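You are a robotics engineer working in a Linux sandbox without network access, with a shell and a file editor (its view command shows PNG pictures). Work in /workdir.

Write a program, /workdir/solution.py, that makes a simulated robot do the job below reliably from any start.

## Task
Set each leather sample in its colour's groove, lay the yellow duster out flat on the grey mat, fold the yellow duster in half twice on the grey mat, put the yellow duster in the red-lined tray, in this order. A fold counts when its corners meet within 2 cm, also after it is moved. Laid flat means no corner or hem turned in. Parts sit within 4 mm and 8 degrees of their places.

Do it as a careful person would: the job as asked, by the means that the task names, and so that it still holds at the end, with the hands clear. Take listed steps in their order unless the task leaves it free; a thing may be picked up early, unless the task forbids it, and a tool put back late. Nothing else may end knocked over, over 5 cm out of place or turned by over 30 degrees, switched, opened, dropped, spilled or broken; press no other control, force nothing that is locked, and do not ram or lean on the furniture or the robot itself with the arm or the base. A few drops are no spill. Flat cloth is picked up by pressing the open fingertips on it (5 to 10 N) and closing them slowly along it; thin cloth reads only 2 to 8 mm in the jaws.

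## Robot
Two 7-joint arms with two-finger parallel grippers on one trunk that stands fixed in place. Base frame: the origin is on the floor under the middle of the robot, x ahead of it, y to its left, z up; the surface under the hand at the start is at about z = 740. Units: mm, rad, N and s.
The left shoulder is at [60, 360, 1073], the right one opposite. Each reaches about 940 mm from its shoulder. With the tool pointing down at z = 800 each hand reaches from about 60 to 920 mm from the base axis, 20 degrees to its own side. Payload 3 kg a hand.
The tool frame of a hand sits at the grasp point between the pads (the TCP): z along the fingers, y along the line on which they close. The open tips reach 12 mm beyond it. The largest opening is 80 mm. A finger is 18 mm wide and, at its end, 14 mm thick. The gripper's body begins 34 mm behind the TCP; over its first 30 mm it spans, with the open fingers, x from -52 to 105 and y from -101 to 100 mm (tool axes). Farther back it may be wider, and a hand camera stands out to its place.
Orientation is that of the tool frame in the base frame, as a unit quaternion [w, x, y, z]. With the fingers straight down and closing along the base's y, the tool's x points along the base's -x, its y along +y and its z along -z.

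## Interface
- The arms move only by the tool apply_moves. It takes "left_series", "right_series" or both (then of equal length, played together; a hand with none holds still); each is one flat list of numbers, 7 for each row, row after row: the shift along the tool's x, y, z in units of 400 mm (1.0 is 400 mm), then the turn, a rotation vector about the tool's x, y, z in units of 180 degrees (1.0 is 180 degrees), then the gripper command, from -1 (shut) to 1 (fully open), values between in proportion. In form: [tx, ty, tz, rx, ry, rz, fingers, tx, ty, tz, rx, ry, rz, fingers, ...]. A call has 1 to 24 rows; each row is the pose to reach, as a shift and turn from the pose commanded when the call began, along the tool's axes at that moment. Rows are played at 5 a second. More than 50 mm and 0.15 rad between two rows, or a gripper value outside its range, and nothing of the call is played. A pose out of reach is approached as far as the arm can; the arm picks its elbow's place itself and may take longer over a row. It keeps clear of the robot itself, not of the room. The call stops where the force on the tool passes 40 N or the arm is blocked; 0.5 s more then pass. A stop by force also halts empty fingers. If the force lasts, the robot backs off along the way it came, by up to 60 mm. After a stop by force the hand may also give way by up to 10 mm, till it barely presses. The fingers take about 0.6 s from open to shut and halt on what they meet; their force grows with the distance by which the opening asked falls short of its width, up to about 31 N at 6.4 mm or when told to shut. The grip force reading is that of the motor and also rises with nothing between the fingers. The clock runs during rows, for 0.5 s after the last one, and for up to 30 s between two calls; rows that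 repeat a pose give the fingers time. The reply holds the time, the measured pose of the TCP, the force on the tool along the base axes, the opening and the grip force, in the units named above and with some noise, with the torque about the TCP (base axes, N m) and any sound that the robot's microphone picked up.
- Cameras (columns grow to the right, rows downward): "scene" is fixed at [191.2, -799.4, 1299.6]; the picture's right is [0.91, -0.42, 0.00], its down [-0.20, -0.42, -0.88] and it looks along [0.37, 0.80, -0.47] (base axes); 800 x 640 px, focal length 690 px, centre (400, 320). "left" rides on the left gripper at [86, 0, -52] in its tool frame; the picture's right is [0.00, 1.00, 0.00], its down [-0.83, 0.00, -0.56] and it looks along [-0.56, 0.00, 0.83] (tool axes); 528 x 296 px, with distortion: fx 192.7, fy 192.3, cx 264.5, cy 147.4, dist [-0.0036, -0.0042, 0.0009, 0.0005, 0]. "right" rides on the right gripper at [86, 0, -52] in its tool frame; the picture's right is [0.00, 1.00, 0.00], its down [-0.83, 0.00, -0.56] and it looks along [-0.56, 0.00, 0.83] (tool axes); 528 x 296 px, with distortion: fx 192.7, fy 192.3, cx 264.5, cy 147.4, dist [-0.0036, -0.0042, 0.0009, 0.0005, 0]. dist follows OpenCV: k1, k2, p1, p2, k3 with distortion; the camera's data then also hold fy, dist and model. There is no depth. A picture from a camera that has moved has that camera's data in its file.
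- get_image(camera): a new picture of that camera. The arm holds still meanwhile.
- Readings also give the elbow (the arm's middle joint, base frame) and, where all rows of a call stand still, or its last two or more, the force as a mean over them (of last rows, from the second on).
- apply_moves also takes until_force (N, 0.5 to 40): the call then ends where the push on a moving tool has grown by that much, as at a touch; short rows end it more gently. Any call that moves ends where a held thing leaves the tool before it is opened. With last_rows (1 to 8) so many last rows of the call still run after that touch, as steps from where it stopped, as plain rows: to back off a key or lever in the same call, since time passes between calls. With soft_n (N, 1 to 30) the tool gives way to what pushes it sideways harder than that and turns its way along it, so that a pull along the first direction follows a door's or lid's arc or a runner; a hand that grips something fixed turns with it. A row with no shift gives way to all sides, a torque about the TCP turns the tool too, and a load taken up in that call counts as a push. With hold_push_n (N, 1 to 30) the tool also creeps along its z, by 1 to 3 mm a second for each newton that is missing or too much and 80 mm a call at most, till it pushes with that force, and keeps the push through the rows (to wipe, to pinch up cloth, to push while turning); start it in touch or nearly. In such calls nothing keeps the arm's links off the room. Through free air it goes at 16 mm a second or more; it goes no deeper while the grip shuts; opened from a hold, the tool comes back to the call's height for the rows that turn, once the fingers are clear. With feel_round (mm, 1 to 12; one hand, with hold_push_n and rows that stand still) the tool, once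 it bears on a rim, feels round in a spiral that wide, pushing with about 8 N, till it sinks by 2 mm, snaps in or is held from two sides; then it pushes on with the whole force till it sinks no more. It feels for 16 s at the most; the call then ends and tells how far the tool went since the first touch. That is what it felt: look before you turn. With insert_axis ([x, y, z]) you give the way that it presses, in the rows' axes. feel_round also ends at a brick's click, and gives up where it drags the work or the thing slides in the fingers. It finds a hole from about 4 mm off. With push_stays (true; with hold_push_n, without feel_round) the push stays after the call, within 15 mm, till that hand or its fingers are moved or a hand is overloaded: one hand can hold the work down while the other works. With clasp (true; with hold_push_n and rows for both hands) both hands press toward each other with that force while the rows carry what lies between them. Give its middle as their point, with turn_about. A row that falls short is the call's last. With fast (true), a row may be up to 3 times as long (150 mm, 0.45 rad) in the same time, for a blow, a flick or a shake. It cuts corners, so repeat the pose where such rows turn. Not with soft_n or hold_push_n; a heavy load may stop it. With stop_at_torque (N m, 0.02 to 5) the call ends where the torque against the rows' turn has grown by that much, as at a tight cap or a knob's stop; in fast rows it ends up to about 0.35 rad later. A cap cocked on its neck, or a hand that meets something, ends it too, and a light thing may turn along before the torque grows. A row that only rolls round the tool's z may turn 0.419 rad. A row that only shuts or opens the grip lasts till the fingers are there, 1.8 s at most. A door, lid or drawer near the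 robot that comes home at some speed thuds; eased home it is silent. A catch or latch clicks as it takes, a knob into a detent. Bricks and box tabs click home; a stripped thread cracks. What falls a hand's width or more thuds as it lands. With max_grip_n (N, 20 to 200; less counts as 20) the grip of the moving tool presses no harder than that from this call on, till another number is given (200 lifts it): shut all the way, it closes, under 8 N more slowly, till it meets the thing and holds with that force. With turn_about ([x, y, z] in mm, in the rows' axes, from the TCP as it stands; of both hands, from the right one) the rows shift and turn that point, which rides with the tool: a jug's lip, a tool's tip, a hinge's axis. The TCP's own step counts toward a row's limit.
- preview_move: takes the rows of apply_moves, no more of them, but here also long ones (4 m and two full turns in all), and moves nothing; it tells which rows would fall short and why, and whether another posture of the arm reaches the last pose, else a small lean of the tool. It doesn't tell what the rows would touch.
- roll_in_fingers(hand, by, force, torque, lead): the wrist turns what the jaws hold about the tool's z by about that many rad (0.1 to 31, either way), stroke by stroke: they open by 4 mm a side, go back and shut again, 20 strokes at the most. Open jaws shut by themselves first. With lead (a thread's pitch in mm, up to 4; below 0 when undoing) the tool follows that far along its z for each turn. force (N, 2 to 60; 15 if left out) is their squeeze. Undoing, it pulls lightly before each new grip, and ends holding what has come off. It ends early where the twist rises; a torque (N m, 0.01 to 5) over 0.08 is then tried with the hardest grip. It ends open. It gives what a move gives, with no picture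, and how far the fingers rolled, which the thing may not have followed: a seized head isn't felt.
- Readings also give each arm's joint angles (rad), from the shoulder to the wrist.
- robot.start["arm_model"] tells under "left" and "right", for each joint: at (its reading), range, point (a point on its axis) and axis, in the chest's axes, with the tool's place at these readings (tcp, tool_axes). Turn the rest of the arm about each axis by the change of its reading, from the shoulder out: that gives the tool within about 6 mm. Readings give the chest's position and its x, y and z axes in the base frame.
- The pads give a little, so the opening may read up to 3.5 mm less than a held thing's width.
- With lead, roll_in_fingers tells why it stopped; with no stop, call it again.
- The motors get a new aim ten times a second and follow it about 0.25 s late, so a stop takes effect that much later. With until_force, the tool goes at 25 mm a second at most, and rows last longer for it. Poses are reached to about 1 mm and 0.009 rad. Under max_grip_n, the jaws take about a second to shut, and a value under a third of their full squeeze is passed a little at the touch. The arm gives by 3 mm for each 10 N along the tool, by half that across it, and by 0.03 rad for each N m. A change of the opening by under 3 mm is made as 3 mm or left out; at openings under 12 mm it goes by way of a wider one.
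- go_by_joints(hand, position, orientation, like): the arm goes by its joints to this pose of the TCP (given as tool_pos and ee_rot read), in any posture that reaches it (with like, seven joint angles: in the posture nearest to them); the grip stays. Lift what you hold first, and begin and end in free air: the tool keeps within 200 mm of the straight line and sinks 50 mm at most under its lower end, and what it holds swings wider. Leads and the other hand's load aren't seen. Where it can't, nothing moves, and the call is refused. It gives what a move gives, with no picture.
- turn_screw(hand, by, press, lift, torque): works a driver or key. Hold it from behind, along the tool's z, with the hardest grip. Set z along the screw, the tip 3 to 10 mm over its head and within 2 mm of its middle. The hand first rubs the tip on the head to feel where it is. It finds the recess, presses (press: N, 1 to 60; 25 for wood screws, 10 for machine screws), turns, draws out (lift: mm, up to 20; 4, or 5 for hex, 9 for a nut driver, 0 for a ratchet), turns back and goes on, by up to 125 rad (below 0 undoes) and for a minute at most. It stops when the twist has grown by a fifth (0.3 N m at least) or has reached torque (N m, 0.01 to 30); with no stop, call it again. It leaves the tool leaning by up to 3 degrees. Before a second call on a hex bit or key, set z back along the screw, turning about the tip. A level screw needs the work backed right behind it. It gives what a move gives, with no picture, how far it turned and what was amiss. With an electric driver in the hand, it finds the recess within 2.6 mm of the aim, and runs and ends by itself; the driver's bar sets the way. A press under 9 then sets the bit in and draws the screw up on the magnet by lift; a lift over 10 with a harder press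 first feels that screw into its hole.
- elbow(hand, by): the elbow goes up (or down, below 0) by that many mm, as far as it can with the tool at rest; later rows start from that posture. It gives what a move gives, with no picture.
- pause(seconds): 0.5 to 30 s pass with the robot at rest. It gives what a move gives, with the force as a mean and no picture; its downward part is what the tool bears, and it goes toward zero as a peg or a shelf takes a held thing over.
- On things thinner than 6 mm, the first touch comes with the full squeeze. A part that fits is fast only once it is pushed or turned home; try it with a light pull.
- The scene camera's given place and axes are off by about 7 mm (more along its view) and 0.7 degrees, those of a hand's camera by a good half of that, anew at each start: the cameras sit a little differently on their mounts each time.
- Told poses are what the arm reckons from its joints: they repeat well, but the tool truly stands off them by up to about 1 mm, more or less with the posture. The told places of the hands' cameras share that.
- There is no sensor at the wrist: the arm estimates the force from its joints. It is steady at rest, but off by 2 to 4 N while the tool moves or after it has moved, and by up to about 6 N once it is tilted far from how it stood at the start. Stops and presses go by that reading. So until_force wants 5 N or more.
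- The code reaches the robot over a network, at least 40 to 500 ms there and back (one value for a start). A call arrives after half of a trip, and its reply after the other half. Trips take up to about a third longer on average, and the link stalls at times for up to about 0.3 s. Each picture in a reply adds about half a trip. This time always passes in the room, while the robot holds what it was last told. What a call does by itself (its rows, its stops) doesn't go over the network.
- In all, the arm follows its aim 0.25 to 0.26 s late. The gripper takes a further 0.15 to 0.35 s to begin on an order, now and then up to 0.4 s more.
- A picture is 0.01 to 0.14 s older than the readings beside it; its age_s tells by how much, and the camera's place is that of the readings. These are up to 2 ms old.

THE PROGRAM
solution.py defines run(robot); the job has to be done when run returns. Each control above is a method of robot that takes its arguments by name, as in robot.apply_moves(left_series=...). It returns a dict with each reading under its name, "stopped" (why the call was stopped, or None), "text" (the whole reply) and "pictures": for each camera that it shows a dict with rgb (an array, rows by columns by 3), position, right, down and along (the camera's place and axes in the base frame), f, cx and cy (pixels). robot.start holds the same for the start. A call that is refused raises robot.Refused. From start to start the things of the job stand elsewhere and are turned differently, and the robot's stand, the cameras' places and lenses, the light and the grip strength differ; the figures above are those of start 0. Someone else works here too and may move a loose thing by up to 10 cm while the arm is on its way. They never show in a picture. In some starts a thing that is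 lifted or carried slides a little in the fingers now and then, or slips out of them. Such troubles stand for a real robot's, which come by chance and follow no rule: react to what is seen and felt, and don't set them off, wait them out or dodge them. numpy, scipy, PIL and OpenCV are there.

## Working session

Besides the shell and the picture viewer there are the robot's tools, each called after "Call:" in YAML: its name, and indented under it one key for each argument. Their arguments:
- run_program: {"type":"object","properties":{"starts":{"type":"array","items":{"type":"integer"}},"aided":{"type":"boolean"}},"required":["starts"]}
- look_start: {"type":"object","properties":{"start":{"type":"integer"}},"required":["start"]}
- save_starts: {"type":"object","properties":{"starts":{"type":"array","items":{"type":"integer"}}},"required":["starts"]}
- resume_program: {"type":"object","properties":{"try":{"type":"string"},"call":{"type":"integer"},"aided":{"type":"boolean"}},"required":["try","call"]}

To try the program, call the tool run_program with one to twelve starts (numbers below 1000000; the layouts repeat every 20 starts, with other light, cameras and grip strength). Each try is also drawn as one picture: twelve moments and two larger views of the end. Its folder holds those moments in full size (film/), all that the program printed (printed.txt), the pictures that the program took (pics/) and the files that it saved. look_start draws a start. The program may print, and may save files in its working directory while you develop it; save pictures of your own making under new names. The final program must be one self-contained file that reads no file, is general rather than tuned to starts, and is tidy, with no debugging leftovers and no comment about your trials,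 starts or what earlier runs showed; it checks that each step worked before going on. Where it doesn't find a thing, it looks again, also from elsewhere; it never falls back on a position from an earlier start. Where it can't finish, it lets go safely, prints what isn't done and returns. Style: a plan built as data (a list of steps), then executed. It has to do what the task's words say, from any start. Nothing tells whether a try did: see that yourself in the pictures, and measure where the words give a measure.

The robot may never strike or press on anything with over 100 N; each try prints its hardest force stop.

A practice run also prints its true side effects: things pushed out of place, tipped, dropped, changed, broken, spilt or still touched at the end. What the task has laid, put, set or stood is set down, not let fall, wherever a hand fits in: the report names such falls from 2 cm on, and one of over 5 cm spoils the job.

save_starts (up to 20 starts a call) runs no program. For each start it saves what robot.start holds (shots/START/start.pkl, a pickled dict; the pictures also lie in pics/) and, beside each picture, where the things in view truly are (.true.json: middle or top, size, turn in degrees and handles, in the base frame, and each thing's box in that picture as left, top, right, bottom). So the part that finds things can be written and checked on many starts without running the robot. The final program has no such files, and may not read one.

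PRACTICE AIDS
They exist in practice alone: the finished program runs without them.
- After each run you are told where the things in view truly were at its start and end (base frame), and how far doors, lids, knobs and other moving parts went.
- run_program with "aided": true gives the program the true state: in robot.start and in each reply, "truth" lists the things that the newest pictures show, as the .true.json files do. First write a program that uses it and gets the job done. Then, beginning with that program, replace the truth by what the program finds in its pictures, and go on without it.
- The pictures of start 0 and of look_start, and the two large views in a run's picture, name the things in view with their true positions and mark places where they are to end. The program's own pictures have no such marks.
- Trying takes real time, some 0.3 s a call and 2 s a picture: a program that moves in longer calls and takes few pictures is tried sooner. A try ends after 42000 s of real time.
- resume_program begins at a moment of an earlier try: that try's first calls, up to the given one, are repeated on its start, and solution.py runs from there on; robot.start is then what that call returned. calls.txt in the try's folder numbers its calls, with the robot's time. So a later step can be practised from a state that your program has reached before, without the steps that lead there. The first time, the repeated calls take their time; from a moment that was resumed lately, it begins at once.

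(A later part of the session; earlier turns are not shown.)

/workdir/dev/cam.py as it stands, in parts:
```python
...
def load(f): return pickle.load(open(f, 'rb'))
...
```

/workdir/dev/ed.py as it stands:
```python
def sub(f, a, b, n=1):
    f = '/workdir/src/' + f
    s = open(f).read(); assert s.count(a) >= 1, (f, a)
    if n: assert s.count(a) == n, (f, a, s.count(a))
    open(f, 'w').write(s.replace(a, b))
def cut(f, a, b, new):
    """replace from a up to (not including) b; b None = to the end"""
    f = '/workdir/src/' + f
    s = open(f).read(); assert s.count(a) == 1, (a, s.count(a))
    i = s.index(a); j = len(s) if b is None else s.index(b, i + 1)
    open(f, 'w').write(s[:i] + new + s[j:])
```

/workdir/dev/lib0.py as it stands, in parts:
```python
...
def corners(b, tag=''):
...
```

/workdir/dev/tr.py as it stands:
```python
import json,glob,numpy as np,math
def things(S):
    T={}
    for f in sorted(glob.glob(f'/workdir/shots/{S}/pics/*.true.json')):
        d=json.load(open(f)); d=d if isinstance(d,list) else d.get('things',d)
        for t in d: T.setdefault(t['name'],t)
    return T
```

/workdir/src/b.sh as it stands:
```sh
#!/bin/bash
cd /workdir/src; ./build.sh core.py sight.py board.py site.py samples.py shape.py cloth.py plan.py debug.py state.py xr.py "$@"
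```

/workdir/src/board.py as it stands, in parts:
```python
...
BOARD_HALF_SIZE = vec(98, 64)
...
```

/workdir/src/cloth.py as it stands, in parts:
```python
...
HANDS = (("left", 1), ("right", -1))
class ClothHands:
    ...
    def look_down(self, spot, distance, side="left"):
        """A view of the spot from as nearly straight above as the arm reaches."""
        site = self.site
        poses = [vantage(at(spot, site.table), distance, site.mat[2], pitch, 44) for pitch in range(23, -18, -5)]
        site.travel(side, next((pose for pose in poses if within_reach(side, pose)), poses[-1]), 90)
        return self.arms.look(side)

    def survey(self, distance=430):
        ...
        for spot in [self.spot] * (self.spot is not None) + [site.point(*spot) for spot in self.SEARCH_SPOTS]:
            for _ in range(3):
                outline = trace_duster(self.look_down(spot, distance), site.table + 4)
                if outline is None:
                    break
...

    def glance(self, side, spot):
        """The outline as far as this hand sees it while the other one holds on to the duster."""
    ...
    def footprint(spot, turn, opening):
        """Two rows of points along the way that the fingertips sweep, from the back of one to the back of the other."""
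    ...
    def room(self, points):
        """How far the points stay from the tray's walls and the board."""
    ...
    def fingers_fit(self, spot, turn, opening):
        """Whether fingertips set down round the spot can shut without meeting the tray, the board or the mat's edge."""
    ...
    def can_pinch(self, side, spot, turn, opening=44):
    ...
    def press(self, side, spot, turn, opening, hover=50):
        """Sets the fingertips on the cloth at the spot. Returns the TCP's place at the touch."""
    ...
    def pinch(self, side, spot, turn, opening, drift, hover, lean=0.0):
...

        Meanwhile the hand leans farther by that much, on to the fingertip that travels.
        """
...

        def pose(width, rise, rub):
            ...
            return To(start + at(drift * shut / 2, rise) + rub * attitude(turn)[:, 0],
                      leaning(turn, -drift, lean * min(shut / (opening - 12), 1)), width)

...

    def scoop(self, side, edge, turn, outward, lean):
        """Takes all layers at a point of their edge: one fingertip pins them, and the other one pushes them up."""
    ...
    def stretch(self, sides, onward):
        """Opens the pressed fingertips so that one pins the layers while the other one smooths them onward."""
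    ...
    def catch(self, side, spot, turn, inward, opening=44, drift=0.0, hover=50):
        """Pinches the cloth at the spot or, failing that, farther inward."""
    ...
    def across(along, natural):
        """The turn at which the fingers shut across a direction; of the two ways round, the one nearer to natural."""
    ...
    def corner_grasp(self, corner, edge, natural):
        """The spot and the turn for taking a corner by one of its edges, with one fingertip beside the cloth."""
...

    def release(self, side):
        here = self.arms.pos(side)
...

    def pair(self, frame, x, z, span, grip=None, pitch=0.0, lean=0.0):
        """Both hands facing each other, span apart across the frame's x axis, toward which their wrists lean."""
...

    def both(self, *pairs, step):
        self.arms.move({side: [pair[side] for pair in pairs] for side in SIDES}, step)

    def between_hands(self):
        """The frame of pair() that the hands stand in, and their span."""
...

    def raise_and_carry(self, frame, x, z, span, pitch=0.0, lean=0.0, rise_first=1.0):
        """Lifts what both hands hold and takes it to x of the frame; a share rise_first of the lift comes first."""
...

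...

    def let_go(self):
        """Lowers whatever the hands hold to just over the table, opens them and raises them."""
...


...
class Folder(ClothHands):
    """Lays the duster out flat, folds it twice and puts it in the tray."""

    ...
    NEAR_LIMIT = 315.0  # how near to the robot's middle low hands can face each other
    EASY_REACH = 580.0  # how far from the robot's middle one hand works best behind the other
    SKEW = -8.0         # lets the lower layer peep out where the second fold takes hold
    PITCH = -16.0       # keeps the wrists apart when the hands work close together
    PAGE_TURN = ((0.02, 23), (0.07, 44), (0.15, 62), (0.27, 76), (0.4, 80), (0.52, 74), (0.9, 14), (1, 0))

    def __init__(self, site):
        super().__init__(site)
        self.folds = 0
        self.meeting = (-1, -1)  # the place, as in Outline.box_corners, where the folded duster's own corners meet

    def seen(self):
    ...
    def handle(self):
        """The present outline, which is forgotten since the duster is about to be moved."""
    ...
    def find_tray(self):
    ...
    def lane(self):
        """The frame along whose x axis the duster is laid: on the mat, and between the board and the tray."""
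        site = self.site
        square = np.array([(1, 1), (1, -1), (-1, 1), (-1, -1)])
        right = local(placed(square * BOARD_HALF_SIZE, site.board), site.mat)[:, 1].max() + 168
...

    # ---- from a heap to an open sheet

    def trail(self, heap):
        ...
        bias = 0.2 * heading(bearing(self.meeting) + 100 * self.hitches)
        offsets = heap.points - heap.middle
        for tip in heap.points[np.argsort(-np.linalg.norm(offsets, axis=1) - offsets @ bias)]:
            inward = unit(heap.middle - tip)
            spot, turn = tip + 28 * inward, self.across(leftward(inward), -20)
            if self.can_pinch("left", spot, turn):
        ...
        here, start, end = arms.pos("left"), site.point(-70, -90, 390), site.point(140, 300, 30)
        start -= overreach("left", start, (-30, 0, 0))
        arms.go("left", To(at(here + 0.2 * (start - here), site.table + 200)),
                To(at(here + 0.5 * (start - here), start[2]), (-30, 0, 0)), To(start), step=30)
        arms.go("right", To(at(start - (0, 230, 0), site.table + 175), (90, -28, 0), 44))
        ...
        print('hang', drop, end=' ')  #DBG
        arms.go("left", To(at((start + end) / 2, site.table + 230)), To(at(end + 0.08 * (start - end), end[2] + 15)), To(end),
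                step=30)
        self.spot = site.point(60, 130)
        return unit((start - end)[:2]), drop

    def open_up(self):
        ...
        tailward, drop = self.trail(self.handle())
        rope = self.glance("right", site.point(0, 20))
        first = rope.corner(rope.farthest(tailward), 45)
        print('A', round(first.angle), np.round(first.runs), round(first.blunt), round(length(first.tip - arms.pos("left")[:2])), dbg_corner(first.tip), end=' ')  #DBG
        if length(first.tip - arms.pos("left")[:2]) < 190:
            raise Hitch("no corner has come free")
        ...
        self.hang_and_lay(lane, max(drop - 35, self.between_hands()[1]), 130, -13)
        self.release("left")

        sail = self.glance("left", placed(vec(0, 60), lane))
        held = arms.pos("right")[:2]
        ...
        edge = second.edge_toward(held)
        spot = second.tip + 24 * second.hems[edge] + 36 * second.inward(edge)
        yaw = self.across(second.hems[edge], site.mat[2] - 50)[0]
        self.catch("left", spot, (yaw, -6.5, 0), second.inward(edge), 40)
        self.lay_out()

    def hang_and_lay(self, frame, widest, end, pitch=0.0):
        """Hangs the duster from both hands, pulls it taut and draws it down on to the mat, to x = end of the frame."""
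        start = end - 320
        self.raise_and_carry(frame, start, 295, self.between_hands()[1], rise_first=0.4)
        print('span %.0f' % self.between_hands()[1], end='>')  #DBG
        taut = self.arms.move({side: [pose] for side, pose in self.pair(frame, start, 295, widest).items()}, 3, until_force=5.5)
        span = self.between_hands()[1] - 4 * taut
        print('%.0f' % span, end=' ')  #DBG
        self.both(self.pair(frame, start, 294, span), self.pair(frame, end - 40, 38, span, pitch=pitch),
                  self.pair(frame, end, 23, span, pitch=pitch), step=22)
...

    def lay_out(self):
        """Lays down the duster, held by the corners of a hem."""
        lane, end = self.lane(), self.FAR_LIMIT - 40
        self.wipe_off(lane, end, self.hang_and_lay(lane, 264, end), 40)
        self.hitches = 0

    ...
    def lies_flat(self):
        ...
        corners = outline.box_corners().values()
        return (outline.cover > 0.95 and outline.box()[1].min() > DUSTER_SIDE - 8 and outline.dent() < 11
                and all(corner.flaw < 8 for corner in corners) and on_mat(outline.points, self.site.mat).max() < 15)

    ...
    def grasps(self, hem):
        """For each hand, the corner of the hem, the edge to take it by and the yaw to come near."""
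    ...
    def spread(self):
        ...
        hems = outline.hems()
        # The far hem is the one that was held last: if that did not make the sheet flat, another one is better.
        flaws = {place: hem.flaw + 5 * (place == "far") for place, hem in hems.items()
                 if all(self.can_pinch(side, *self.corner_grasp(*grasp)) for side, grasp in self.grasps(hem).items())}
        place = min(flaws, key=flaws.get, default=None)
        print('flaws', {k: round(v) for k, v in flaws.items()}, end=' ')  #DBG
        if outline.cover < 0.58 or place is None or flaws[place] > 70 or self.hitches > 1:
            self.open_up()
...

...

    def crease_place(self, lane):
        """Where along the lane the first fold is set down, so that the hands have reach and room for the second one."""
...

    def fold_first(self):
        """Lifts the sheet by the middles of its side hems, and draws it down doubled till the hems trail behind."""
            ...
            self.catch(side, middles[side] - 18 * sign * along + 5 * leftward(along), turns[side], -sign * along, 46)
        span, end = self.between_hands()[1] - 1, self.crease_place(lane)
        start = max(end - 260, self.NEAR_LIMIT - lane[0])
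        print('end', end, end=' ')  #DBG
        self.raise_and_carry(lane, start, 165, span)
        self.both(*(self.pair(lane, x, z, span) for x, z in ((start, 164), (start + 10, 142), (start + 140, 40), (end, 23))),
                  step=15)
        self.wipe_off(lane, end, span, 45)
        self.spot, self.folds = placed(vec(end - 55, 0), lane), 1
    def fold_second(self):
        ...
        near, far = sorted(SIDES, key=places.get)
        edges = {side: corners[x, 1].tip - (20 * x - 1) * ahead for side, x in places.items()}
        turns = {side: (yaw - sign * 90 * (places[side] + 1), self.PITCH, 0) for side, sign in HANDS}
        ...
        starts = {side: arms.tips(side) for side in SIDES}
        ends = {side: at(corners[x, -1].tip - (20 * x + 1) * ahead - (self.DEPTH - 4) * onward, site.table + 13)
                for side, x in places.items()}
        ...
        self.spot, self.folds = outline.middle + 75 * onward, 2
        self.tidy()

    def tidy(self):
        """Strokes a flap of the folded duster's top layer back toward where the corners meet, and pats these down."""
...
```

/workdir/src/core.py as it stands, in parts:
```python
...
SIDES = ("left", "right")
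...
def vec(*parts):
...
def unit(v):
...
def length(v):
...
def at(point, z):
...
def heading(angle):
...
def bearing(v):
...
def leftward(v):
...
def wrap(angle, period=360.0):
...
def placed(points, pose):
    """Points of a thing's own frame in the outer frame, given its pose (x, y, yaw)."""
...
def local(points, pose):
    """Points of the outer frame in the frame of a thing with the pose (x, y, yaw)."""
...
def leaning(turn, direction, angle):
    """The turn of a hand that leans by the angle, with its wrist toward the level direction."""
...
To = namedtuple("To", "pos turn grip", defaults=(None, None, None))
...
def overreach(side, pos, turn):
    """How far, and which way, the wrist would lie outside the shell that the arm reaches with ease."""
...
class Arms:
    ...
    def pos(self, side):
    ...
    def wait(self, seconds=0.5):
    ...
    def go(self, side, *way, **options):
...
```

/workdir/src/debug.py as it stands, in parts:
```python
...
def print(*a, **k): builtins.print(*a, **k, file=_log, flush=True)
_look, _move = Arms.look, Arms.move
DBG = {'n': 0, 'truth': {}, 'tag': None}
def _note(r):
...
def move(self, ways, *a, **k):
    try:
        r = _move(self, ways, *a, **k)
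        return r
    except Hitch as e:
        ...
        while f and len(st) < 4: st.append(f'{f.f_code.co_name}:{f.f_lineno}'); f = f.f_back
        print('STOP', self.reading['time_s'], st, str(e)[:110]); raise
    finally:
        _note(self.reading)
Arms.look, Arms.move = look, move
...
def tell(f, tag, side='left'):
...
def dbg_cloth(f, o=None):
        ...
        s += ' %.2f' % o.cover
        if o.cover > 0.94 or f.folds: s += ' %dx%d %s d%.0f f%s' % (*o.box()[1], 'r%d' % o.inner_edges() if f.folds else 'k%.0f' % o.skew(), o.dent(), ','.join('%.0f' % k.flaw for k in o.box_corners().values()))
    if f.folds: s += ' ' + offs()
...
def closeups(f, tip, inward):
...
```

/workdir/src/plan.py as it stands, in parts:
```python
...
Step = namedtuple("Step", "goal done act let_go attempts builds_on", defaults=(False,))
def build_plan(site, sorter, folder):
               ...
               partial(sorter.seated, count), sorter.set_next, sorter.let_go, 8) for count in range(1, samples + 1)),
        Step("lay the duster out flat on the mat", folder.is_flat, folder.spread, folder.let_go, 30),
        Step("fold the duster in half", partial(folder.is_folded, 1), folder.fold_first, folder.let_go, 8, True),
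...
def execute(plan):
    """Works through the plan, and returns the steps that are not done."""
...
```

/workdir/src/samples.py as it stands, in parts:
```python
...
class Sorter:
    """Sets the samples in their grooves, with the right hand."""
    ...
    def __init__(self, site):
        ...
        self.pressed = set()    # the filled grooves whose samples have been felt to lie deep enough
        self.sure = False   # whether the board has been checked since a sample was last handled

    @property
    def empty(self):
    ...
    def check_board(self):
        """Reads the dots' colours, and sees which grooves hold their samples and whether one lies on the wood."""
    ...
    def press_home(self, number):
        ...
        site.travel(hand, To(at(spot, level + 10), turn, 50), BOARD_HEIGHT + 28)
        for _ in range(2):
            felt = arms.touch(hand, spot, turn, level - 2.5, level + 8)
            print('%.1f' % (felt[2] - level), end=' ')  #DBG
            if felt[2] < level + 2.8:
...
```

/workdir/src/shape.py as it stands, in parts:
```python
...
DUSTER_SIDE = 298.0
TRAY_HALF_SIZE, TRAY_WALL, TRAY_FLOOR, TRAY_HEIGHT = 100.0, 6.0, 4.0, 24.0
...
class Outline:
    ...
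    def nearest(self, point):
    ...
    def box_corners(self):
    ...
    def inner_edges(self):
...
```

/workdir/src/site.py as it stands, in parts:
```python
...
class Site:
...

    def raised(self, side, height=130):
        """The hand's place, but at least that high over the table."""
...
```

View /workdir/v/t.png

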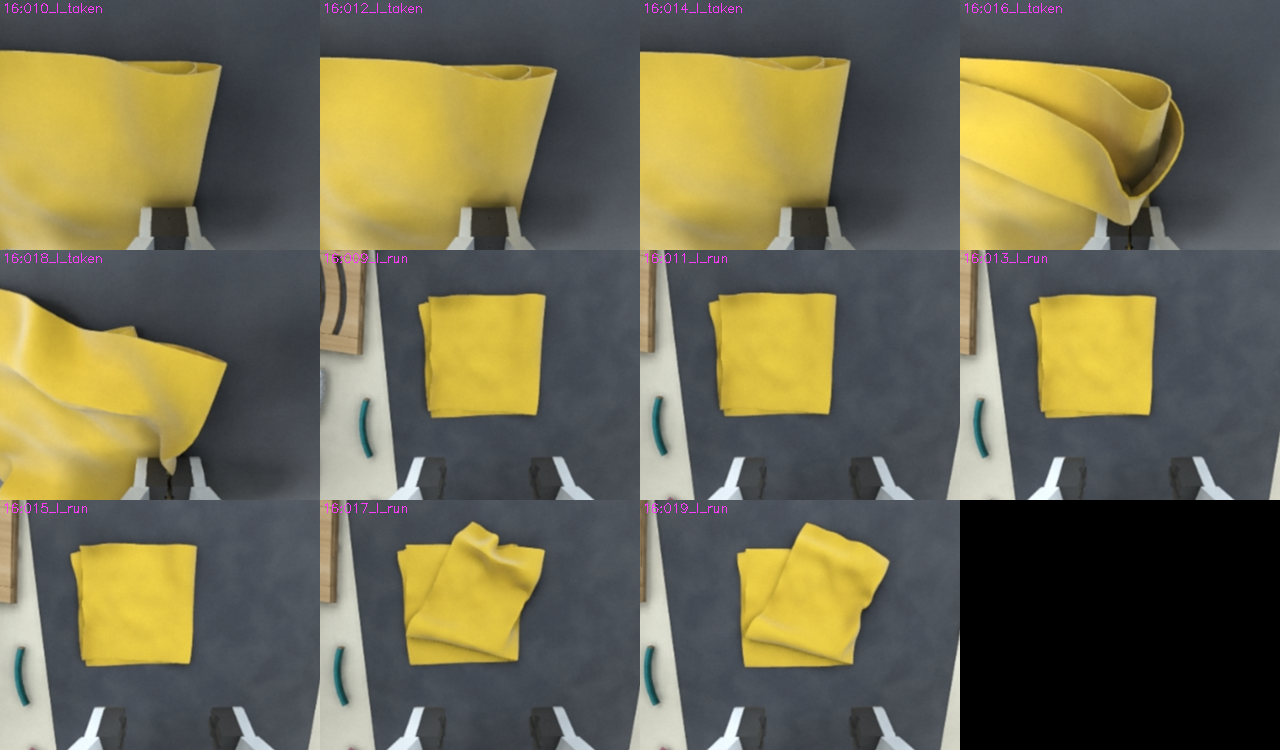

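```bash
cd /workdir/dev && cat > t39.py <<'E'
from L import *
import json
for s in range(20):
    th={t['name']:t for t in json.load(open(f'/workdir/shots/{s}/pics/000_scene.true.json'))['things']}
    site=Site.__new__(Site); site.arms=None; site.table=740
    m=th['grey mat']; site.mat=vec(*m['top'][:2],wrap(m['yaw'],90)); B=th['grooved sample board']; site.board=vec(*B['centre'][:2],B['yaw']); t=th['red-lined tray']; site.tray=vec(*t['centre'][:2],wrap(t['yaw'],90))
    f=Folder(site); sq=np.array([(1,1),(1,-1),(-1,1),(-1,-1)])
    b=local(placed(sq*BOARD_HALF_SIZE,site.board),site.mat); b=b[np.argsort(-b[:,1])[:2]]
    tr=local(placed(sq*100,site.tray),site.mat); tr=tr[np.argsort(tr[:,1])[:2]]
    print(s,site.mat[:2].astype(int).tolist(),round(f.lane()[1]-site.mat[1]),b.astype(int).tolist() if b[0,1]>-185 else '',tr.astype(int).tolist())
E
python3 t39.py | sed 's/, / /g'
```

```text
0 [517 60] -12  [[14 202] [-185 209]]
1 [567 60] -12  [[3 230] [-197 230]]
2 [517 10] 23 [[-173 -145] [-47 -165]] [[14 197] [-185 204]]
3 [567 10] -2  [[-179 205] [20 212]]
4 [517 -140] 28  [[18 223] [-182 223]]
5 [567 10] 40 [[-179 -118] [-53 -138]] [[-177 197] [22 204]]
6 [467 -90] 37 [[-75 -119] [-202 -141]] [[18 194] [-181 197]]
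7 [467 10] -2  [[8 222] [-191 225]]
8 [617 10] 55 [[-76 -96] [-197 -138]] [[13 227] [-186 230]]
9 [467 10] -2  [[18 196] [-181 199]]
10 [467 10] -2  [[1 215] [-199 215]]
11 [517 -40] 8  [[1 231] [-199 231]]
12 [467 60] 55 [[-76 -98] [-198 -135]] [[-186 213] [12 227]]
13 [467 -40] 39 [[-153 -128] [-29 -161]] [[-5 206] [-204 220]]
14 [567 -90] 18  [[9 197] [-190 200]]
15 [567 -90] 18  [[13 233] [-187 233]]
16 [567 -40] 8  [[-3 206] [-202 230]]
17 [567 10] 53 [[-83 -103] [-204 -145]] [[-176 208] [22 226]]
18 [567 -40] 8  [[-188 225] [11 228]]
19 [517 60] -12  [[22 210] [-178 210]]
```

```bash
cd /workdir/src && grep -n "BOARD_HALF_SIZE =\|BOARD_HEIGHT =\|BOARD_HALF_SIZE,\|^def on_mat\|^def square_distance" -A1 sight.py board.py | head -20; PYTHONPATH=../dev python3 - <<'E'
from ed import *
# --- making room
sub('samples.py','''        self.sure = False   # whether the board has been checked since a sample was last handled
''','''        self.sure = False   # whether the board has been checked since a sample was last handled
        self.slid = False
''')
open('samples.py','a').write('''
    # ---- making room for the duster

    def intrusion(self):
        """How far the board reaches into the part of the mat that the duster needs."""
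        return self.site.extent(self.board.pose, BOARD_HALF_SIZE)[1] + 138

    def has_made_room(self):
        return self.slid or self.intrusion() < 8

    def make_room(self):
        """Slides the board a little way off the mat with the shut fingertips."""
        site, arms, hand, pose = self.site, self.arms, self.HAND, self.board.pose
        away = heading(site.mat[2] - 90)
        reach = next(reach for reach in range(200) if square_distance(local(pose[:2] - reach * away, pose), BOARD_HALF_SIZE) > 0)
        start, turn = at(pose[:2] - (reach + 20) * away, site.contact[hand] + 4), (site.mat[2] + 90, 0, 0)
        site.travel(hand, To(start, turn, 0), self.CARRY)
        self.slid = True
        arms.go(hand, To(start + at((9 + min(self.intrusion(), 34)) * away, 0)), step=4, until_force=15)
        arms.go(hand, To(arms.pos(hand) - at(10 * away, 0)), To(site.raised(hand)))
        self.check_board()
        print('slid', self.board.pose - pose, self.intrusion())  #DBG
''')
sub('site.py','''    def raised(self, side, height=130):''','''    def extent(self, pose, half_size):
        """The least and the greatest y, in the mat's frame, of a rectangular thing."""
        ys = local(placed(np.array([(1, 1), (1, -1), (-1, 1), (-1, -1)]) * half_size, pose), self.mat)[:, 1]
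        return ys.min(), ys.max()

    def raised(self, side, height=130):''')
sub('plan.py','''        Step("lay the duster out flat''','''        Step("make room on the mat", sorter.has_made_room, sorter.make_room, sorter.let_go, 3),
        Step("lay the duster out flat''')
cut('cloth.py','''        square = np.array([(1, 1), (1, -1), (-1, 1), (-1, -1)])''','    # ---- from a heap','''        right = site.extent(site.board, BOARD_HALF_SIZE)[1] + 164
        left = min(site.extent(site.tray, TRAY_HALF_SIZE)[0] - 178, 28)
        y = np.clip(-0.1 * site.mat[1] - 5, right, left) if right < left else (right + left) / 2
        return np.r_[site.point(0, np.clip(y, -45, 34))[:2], site.mat[2]]

''')
# --- opening
sub('cloth.py','spot, turn = tip + 28 * inward, self.across(leftward(inward), -20)','spot, turn = tip + depth * inward, self.across(leftward(inward), -20)')
sub('cloth.py','''        offsets = heap.points - heap.middle
''','''        offsets, depth = heap.points - heap.middle, (30, 52, 70)[min(self.openings, 1 + self.hitches % 2)]
''')
sub('cloth.py','''        start -= overreach("left", start, (-30, 0, 0))
''','''        start -= overreach("left", start, (0, 0, 0))
        yaw = bearing(start - end)
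''')
sub('cloth.py','start[2]), (-30, 0, 0)), To(start)','start[2]), (yaw, 0, 0)), To(start)')
sub('cloth.py','''        arms.go("left", To(at((start + end) / 2, site.table + 230)), To(at(end + 0.08 * (start - end), end[2] + 15)), To(end),
                step=30)
''','''        arms.go("left", To(at((start + end) / 2, site.table + 230)),
                To(at(end + 0.08 * (start - end), end[2] + 15), (yaw, self.ASIDE, 0)), To(end), step=30)
''')
sub('cloth.py','''    PAGE_TURN =''','''    ASIDE = -20.0       # the pitch at which one hand holds on while the other one comes near
    PAGE_TURN =''')
sub('cloth.py','SKEW = -8.0 ','SKEW = 2.0  ')
sub('cloth.py','''        self.folds = 0
        self.meeting''','''        self.openings = 0       # how often the duster has been opened up from a heap or a fold
        self.layings = 0        # how often it has been laid down afresh since then
        self.folds = 0
        self.meeting''')
sub('cloth.py','''        rope = self.glance("right", site.point(0, 20))
''','''        self.openings, self.layings = self.openings + 1, 0
        rope = self.glance("right", site.point(0, 20))
''')
sub('cloth.py','''        if length(first.tip - arms.pos("left")[:2]) < 190:''','''        if length(first.tip - arms.pos("left")[:2]) < 215:''')
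cut('cloth.py','''        self.release("left")
''','''        sail = self''','''        here = arms.pos("left")
        arms.go("left", To(grip=20), To(grip=50), To(here + (0, 0, 1), grip=60), To(here + (0, 0, 70)),
                To(here + (-40, 110, 170)), step=25)

''')
cut('cloth.py','    def release(self, side):','    def pair(','')
cut('cloth.py','''        spot = second.tip + 24 * second.hems[edge]''','''        self.lay_out()

    def hang''','''        deeper = 18 * (second.angle > 115 or second.blunt > 12)
        spot = second.tip + (26 + deeper) * second.hems[edge] + (38 + deeper) * second.inward(edge)
        arms.go("right", To(turn=(bearing(spot - held), self.ASIDE, 0)))
        self.catch("left", spot, (bearing(held - spot), -6.5, 0), second.inward(edge), 40)
''')
sub('cloth.py','''self.raise_and_carry(frame, start, 295, self.between_hands()[1], rise_first=0.4)''','''self.raise_and_carry(frame, start, 295, self.between_hands()[1], pitch, 0.4)''')
sub('cloth.py','''        taut = self.arms.move({side: [pose] for side, pose in self.pair(frame, start, 295, widest).items()}, 3, until_force=5.5)
''','''        taut = self.both(self.pair(frame, start, 295, widest, pitch=pitch), step=3, until_force=5.5)
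''')
sub('cloth.py','self.pair(frame, start, 294, span),','self.pair(frame, start, 294, span, pitch=pitch),')
sub('cloth.py','''    def both(self, *pairs, step):
        self.arms.move({side: [pair[side] for pair in pairs] for side in SIDES}, step)''','''    def both(self, *pairs, **options):
        return self.arms.move({side: [pair[side] for pair in pairs] for side in SIDES}, **options)''')
sub('cloth.py','def hang_and_lay(self, frame, widest, end, pitch=0.0):','def hang_and_lay(self, frame, widest, end, pitch):')
sub('cloth.py','self.hang_and_lay(lane, 264, end), 40)','self.hang_and_lay(lane, 264, end, -6), 40, 21)')
cut('cloth.py','    def pair(','    def both(','''    def pair(self, frame, x, z, span, grip=None, pitch=0.0):
        """Both hands facing each other, span apart across the frame's x axis."""
        return {side: To(at(placed(vec(x, sign * span / 2), frame), self.site.table + z), (frame[2] - sign * 90, pitch, 0), grip)
                for side, sign in HANDS}

''')
cut('cloth.py','    def raise_and_carry(','    def let_go(','''    def raise_and_carry(self, frame, x, z, span, pitch=0.0, rise_first=1.0):
        """Lifts what both hands hold and takes it to x of the frame; a share rise_first of the lift comes first."""
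        low = self.arms.pos("left")[2] - self.site.table
        start = np.r_[self.between_hands()[0], low + rise_first * (z - low)]
        goal = np.r_[placed(vec(x, 0), frame), frame[2], z]
        count = max(4, math.ceil(abs(goal[2] - start[2]) / 6))
        self.both(*(self.pair(between[:3], 0, between[3], span, None, pitch)
                    for between in np.linspace(start, goal, count + 1)), step=24)

    def wipe_off(self, frame, x, span, distance, z):
        """Opens the fingers and strokes on by the distance at the height z, which lays down the part that they held."""
        self.arms.move({side: [To(grip=20)] for side in SIDES})
        self.both(*(self.pair(frame, x + shift, height, span, grip) for shift, height, grip in (
            (4, z + 2, 40), (0.65 * distance, z, 60), (distance, z, 60), (distance, 60, 60))), step=10)

''')
sub('cloth.py','self.wipe_off(lane, end, span, 45)','self.wipe_off(lane, end, span, 38, 28)')
sub('cloth.py','outline.cover > 0.95 and','outline.cover > 0.938 and')
sub('cloth.py','''        for _ in range(3):
            outline = self.handle()
            hem = outline.hems()["far"]''','''        for _ in range(2):
            outline = self.handle()
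            hem = outline.hems()["far"]''')
sub('cloth.py','''        site = self.site
        self.handle()
''','''        site = self.site
        self.handle()
        self.layings += 1
''')
cut('cloth.py','''        flaws = {place: hem.flaw + 5''','''        place = min(flaws''','''        flaws = {place: hems[place].flaw + extra for place, extra in (("near", 0), ("far", 20))
                 if all(self.can_pinch(side, *self.corner_grasp(*grasp)) for side, grasp in self.grasps(hems[place]).items())}
''')
sub('cloth.py','if that did not make the sheet flat, another one is better.','if that did not make the sheet flat, the near one is better.')
sub('cloth.py','or self.hitches > 1:','or self.hitches > 1 or self.layings > 3:')
# --- folding
cut('cloth.py','    def crease_place(','    def fold_first(','')
sub('cloth.py','self.between_hands()[1] - 1, self.crease_place(lane)','self.between_hands()[1] - 1, np.clip(self.EASY_REACH - lane[0], -40, 60)')
sub('cloth.py',"        print('end', end, end=' ')  #DBG\n","")
sub('cloth.py','EASY_REACH = 580.0','EASY_REACH = 570.0')
sub('cloth.py','lean * min(shut / (opening - 12), 1))','lean * np.clip((32 - width) / 16, 0, 1))')
sub('cloth.py','Meanwhile the hand leans farther by that much, on to the fingertip that travels.','Once the cloth has buckled, the hand leans farther by that much, on to the fingertip that travels.')
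sub('cloth.py','(self.DEPTH - 4) * onward','(self.DEPTH - 3) * onward')
sub('cloth.py','corners[x, 1].tip - (20 * x - 1) * ahead','corners[x, 1].tip - (21 * x - 2) * ahead')
sub('cloth.py','corners[x, -1].tip - (20 * x + 1) * ahead','corners[x, -1].tip - (21 * x - 2) * ahead')
cut('cloth.py','        self.tidy()\n\n    def tidy',None,'''        self.unflap()
        if (self.seen().box_corners()[self.meeting].tip - corners[self.meeting].tip) @ onward < 3:
            self.even_up()
        self.pat()

    def unflap(self):
        """Strokes a turned-back flap of the folded duster's top layer to where the corners meet."""
        if self.seen().inner_edges() < 350:
            return
        outline = self.handle()
        tip = outline.box_corners()[self.meeting].tip
        inward = unit(outline.middle - tip)
        turn = self.across(leftward(inward), 0)
        for depth in (175, 130, 85):
            if self.room(self.footprint(tip + (depth - 32) * inward, turn, 78)) > 4:
                self.press("left", tip + depth * inward, leaning(turn, inward, 1), 14, 38)
                self.stretch(["left"], -inward)

    def even_up(self):
        """If the folded duster's upper half is shorter than its lower one, draws it on with the fingertips."""
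        hems = self.seen().hems()
        width = length(hems["near"].ends["left"].tip - hems["near"].ends["right"].tip)
        lack = min(2 * width - DUSTER_SIDE + 2, 26)
        print('lack %.0f' % lack, end=' ')  #DBG
        if lack < 9:
            return
        self.handle()
        edge = hems["right"]
        start = self.press("left", edge.middle - 52 * edge.outward, self.across(edge.outward, -90), 70, 38)
        end = start + at(lack * edge.outward, 0)
        self.arms.go("left", To(end), To(end + (0, 0, 0.5)), To(end + (0, 0, 12)), step=4)

    def pat(self):
        """Presses the folded duster's corners together."""
        outline = self.handle()
        tip = outline.box_corners()[self.meeting].tip
        inward = unit(outline.middle - tip)
        turn = self.across(leftward(inward), 0)
        if self.fingers_fit(tip + 22 * inward, turn, 0):
            self.press("left", tip + 22 * inward, turn, 0, 38)
            self.arms.wait(3)
        closeups(self, tip, inward)  #DBG

    def put_away(self):
        """Draws the folded duster over the tray's rim by its second crease, which encloses all layers."""
        site, arms = self.site, self.arms
        self.outline = None
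        self.find_tray()
        outline = self.handle()
        crease = outline.hems()["left"]
        self.scoop("left", outline.nearest(crease.middle), (bearing(crease.along), 0, 0), crease.outward, 3.0)
        tell(self, 'taken')  #DBG
        # The duster trails like a cart, so the hand swings wide to bring it in straight.
        swing = -0.2 * local(outline.middle, site.tray)[0]
        arms.go("left", *(To(at(placed(vec(share * swing, y), site.tray), site.table + z), (site.tray[2], 0, 0))
                          for share, y, z in ((1, -200, 35), (1, -150, 80), (0.5, -60, 80), (0, 20, 45), (0, 50, 26))), step=12)
        tell(self, 'down')  #DBG
        self.arms.go("left", To(grip=16), To(grip=30), To(arms.pos("left") + (0, 0, 45)), step=10)
        self.spot = site.tray[:2]
        self.even_up()
        self.pat()
''')
sub('debug.py',"print('STOP', self.reading['time_s'], st, str(e)[:110]); raise","print('STOP', self.reading['time_s'], st, str(e)[:110])\n        if 'its limit' in str(e): print('FORCE', [(s, b4[s], self.pos(s), self.turn(s).round(), self.width(s), self.reading[s + '_ft_force'], self.reading[s + '_joint angles']) for s in ways], str(e)[110:400])\n        raise")
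sub('debug.py',"    try:\n        r = _move(","    b4 = {s: self.pos(s) for s in ways}\n    try:\n        r = _move(")
sub('debug.py',"o.cover > 0.94","o.cover > 0.925")
E
cat > x10.py <<'E'
def run(robot):
  try:
    _note(robot.start); pickle.dump(robot.start['pictures']['scene']['position'], open('scene.pos', 'wb'))
    site = Site(robot); fo = Folder(site); so = Sorter(site)
    plan = build_plan(site, so, fo)
    if execute(plan[:1]): return
    so.check_board(); execute(plan[8:9])
    for cycle in range(3):
        fo.folds = 0; fo.outline = None
        print(execute([s._replace(attempts=n) for s, n in zip(plan[9:13], (7, 2, 2, 1))])[:1] and 'UNDONE', site.arms.reading['time_s'])
  except Exception as e: print(traceback.format_exc()[-400:])
  print(round(_time.time() - _T0))
E
./b.sh x10.py; grep -n "def square_distance" -A5 sight.py
```

```text
sight.py:60:def square_distance(points, half):
sight.py-61-    """Signed distance from a rectangle's outline, positive outside."""
--
sight.py:108:def on_mat(points, mat):
sight.py-109-    """Signed distance from the mat's outline, negative on the mat."""
--
board.py:11:BOARD_HALF_SIZE = vec(98, 64)
board.py:12:BOARD_HEIGHT = 13.0
board.py-13-LEAFLET_HALF_WIDTH, LEAFLET_SLOPE = 210.0, 0.73
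built
60:def square_distance(points, half):
61-    """Signed distance from a rectangle's outline, positive outside."""
62-    return np.max(np.abs(points) - half, axis=-1)
63-
64-
65-def square_outline(side, count, margin):
```

```bash
cd /workdir; ls; wc -l src/*.py solution.py; cat src/b.sh src/final.sh m.sh l.sh; cat src/x10.py
```

```text
__pycache__
dev
l.sh
m.sh
pics
runs
shots
solution.py
src
start0
v
   251 src/board.py
   548 src/cloth.py
   318 src/core.py
    97 src/debug.py
    65 src/plan.py
   374 src/samples.py
   181 src/shape.py
   178 src/sight.py
   114 src/site.py
     1 src/state.py
    29 src/x1.py
    12 src/x10.py
    35 src/x11.py
     7 src/x12.py
    19 src/x13.py
    18 src/x14.py
    20 src/x15.py
    29 src/x16.py
    19 src/x17.py
     6 src/x18.py
    21 src/x19.py
    13 src/x2.py
     6 src/x20.py
    16 src/x21.py
    27 src/x22.py
    30 src/x23.py
    16 src/x24.py
    12 src/x3.py
    17 src/x4.py
    18 src/x5.py
    28 src/x6.py
    18 src/x7.py
    29 src/x8.py
     7 src/x9.py
    23 src/xr.py
  2162 solution.py
  4764 total
#!/bin/bash
cd /workdir/src; ./build.sh core.py sight.py board.py site.py samples.py shape.py cloth.py plan.py debug.py state.py xr.py "$@"
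#!/bin/bash
cd /workdir/src; cat core.py sight.py board.py site.py samples.py shape.py cloth.py plan.py | grep -v '#DBG$' > ../solution.py; python3 -m py_compile ../solution.py && echo built final
#!/bin/bash
# usage: m.sh RUN  -> compact log
for f in /workdir/runs/$1*/log.txt; do echo "== $(basename $(dirname $f))"; grep -v "^$" $f | sed -E 's/untwist \[[^]]*\] \[[^]]*\] None//g; s/\((scooped|turned|open|taken|hang|st) [^)]*\)//g; s/; the commanded pose.*//; s/, .(execute|run|<mod|_run)[^]]*\]/]/; s/\x27//g; s/ +/ /g; s/SHORT.*/SHORT/; s/ f[0-9]+,[0-9]+,[0-9]+,[0-9]+//g; s/Could not [a-z -]* yet: /!/; s/\(the readings.*//; s/^>> //; s/flaws \{[^}]*\}//' | grep -v "^!" | grep -v "^\[[0-9]* [0-9.]*\] *$"; done
#!/bin/bash
cd /workdir; date; for r in $(ls runs | tail -${1:-1}); do echo "== $r"; grep -v "^$" runs/$r/log.txt | sed 's/untwist \[[^]]*\] \[[^]]*\] None/U/' | cut -c1-${W:-900}; echo; done
def run(robot):
  try:
    _note(robot.start); pickle.dump(robot.start['pictures']['scene']['position'], open('scene.pos', 'wb'))
    site = Site(robot); fo = Folder(site); so = Sorter(site)
    plan = build_plan(site, so, fo)
    if execute(plan[:1]): return
    so.check_board(); execute(plan[8:9])
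    for cycle in range(3):
        fo.folds = 0; fo.outline = None
        print(execute([s._replace(attempts=n) for s, n in zip(plan[9:13], (7, 2, 2, 1))])[:1] and 'UNDONE', site.arms.reading['time_s'])
  except Exception as e: print(traceback.format_exc()[-400:])
  print(round(_time.time() - _T0))
```

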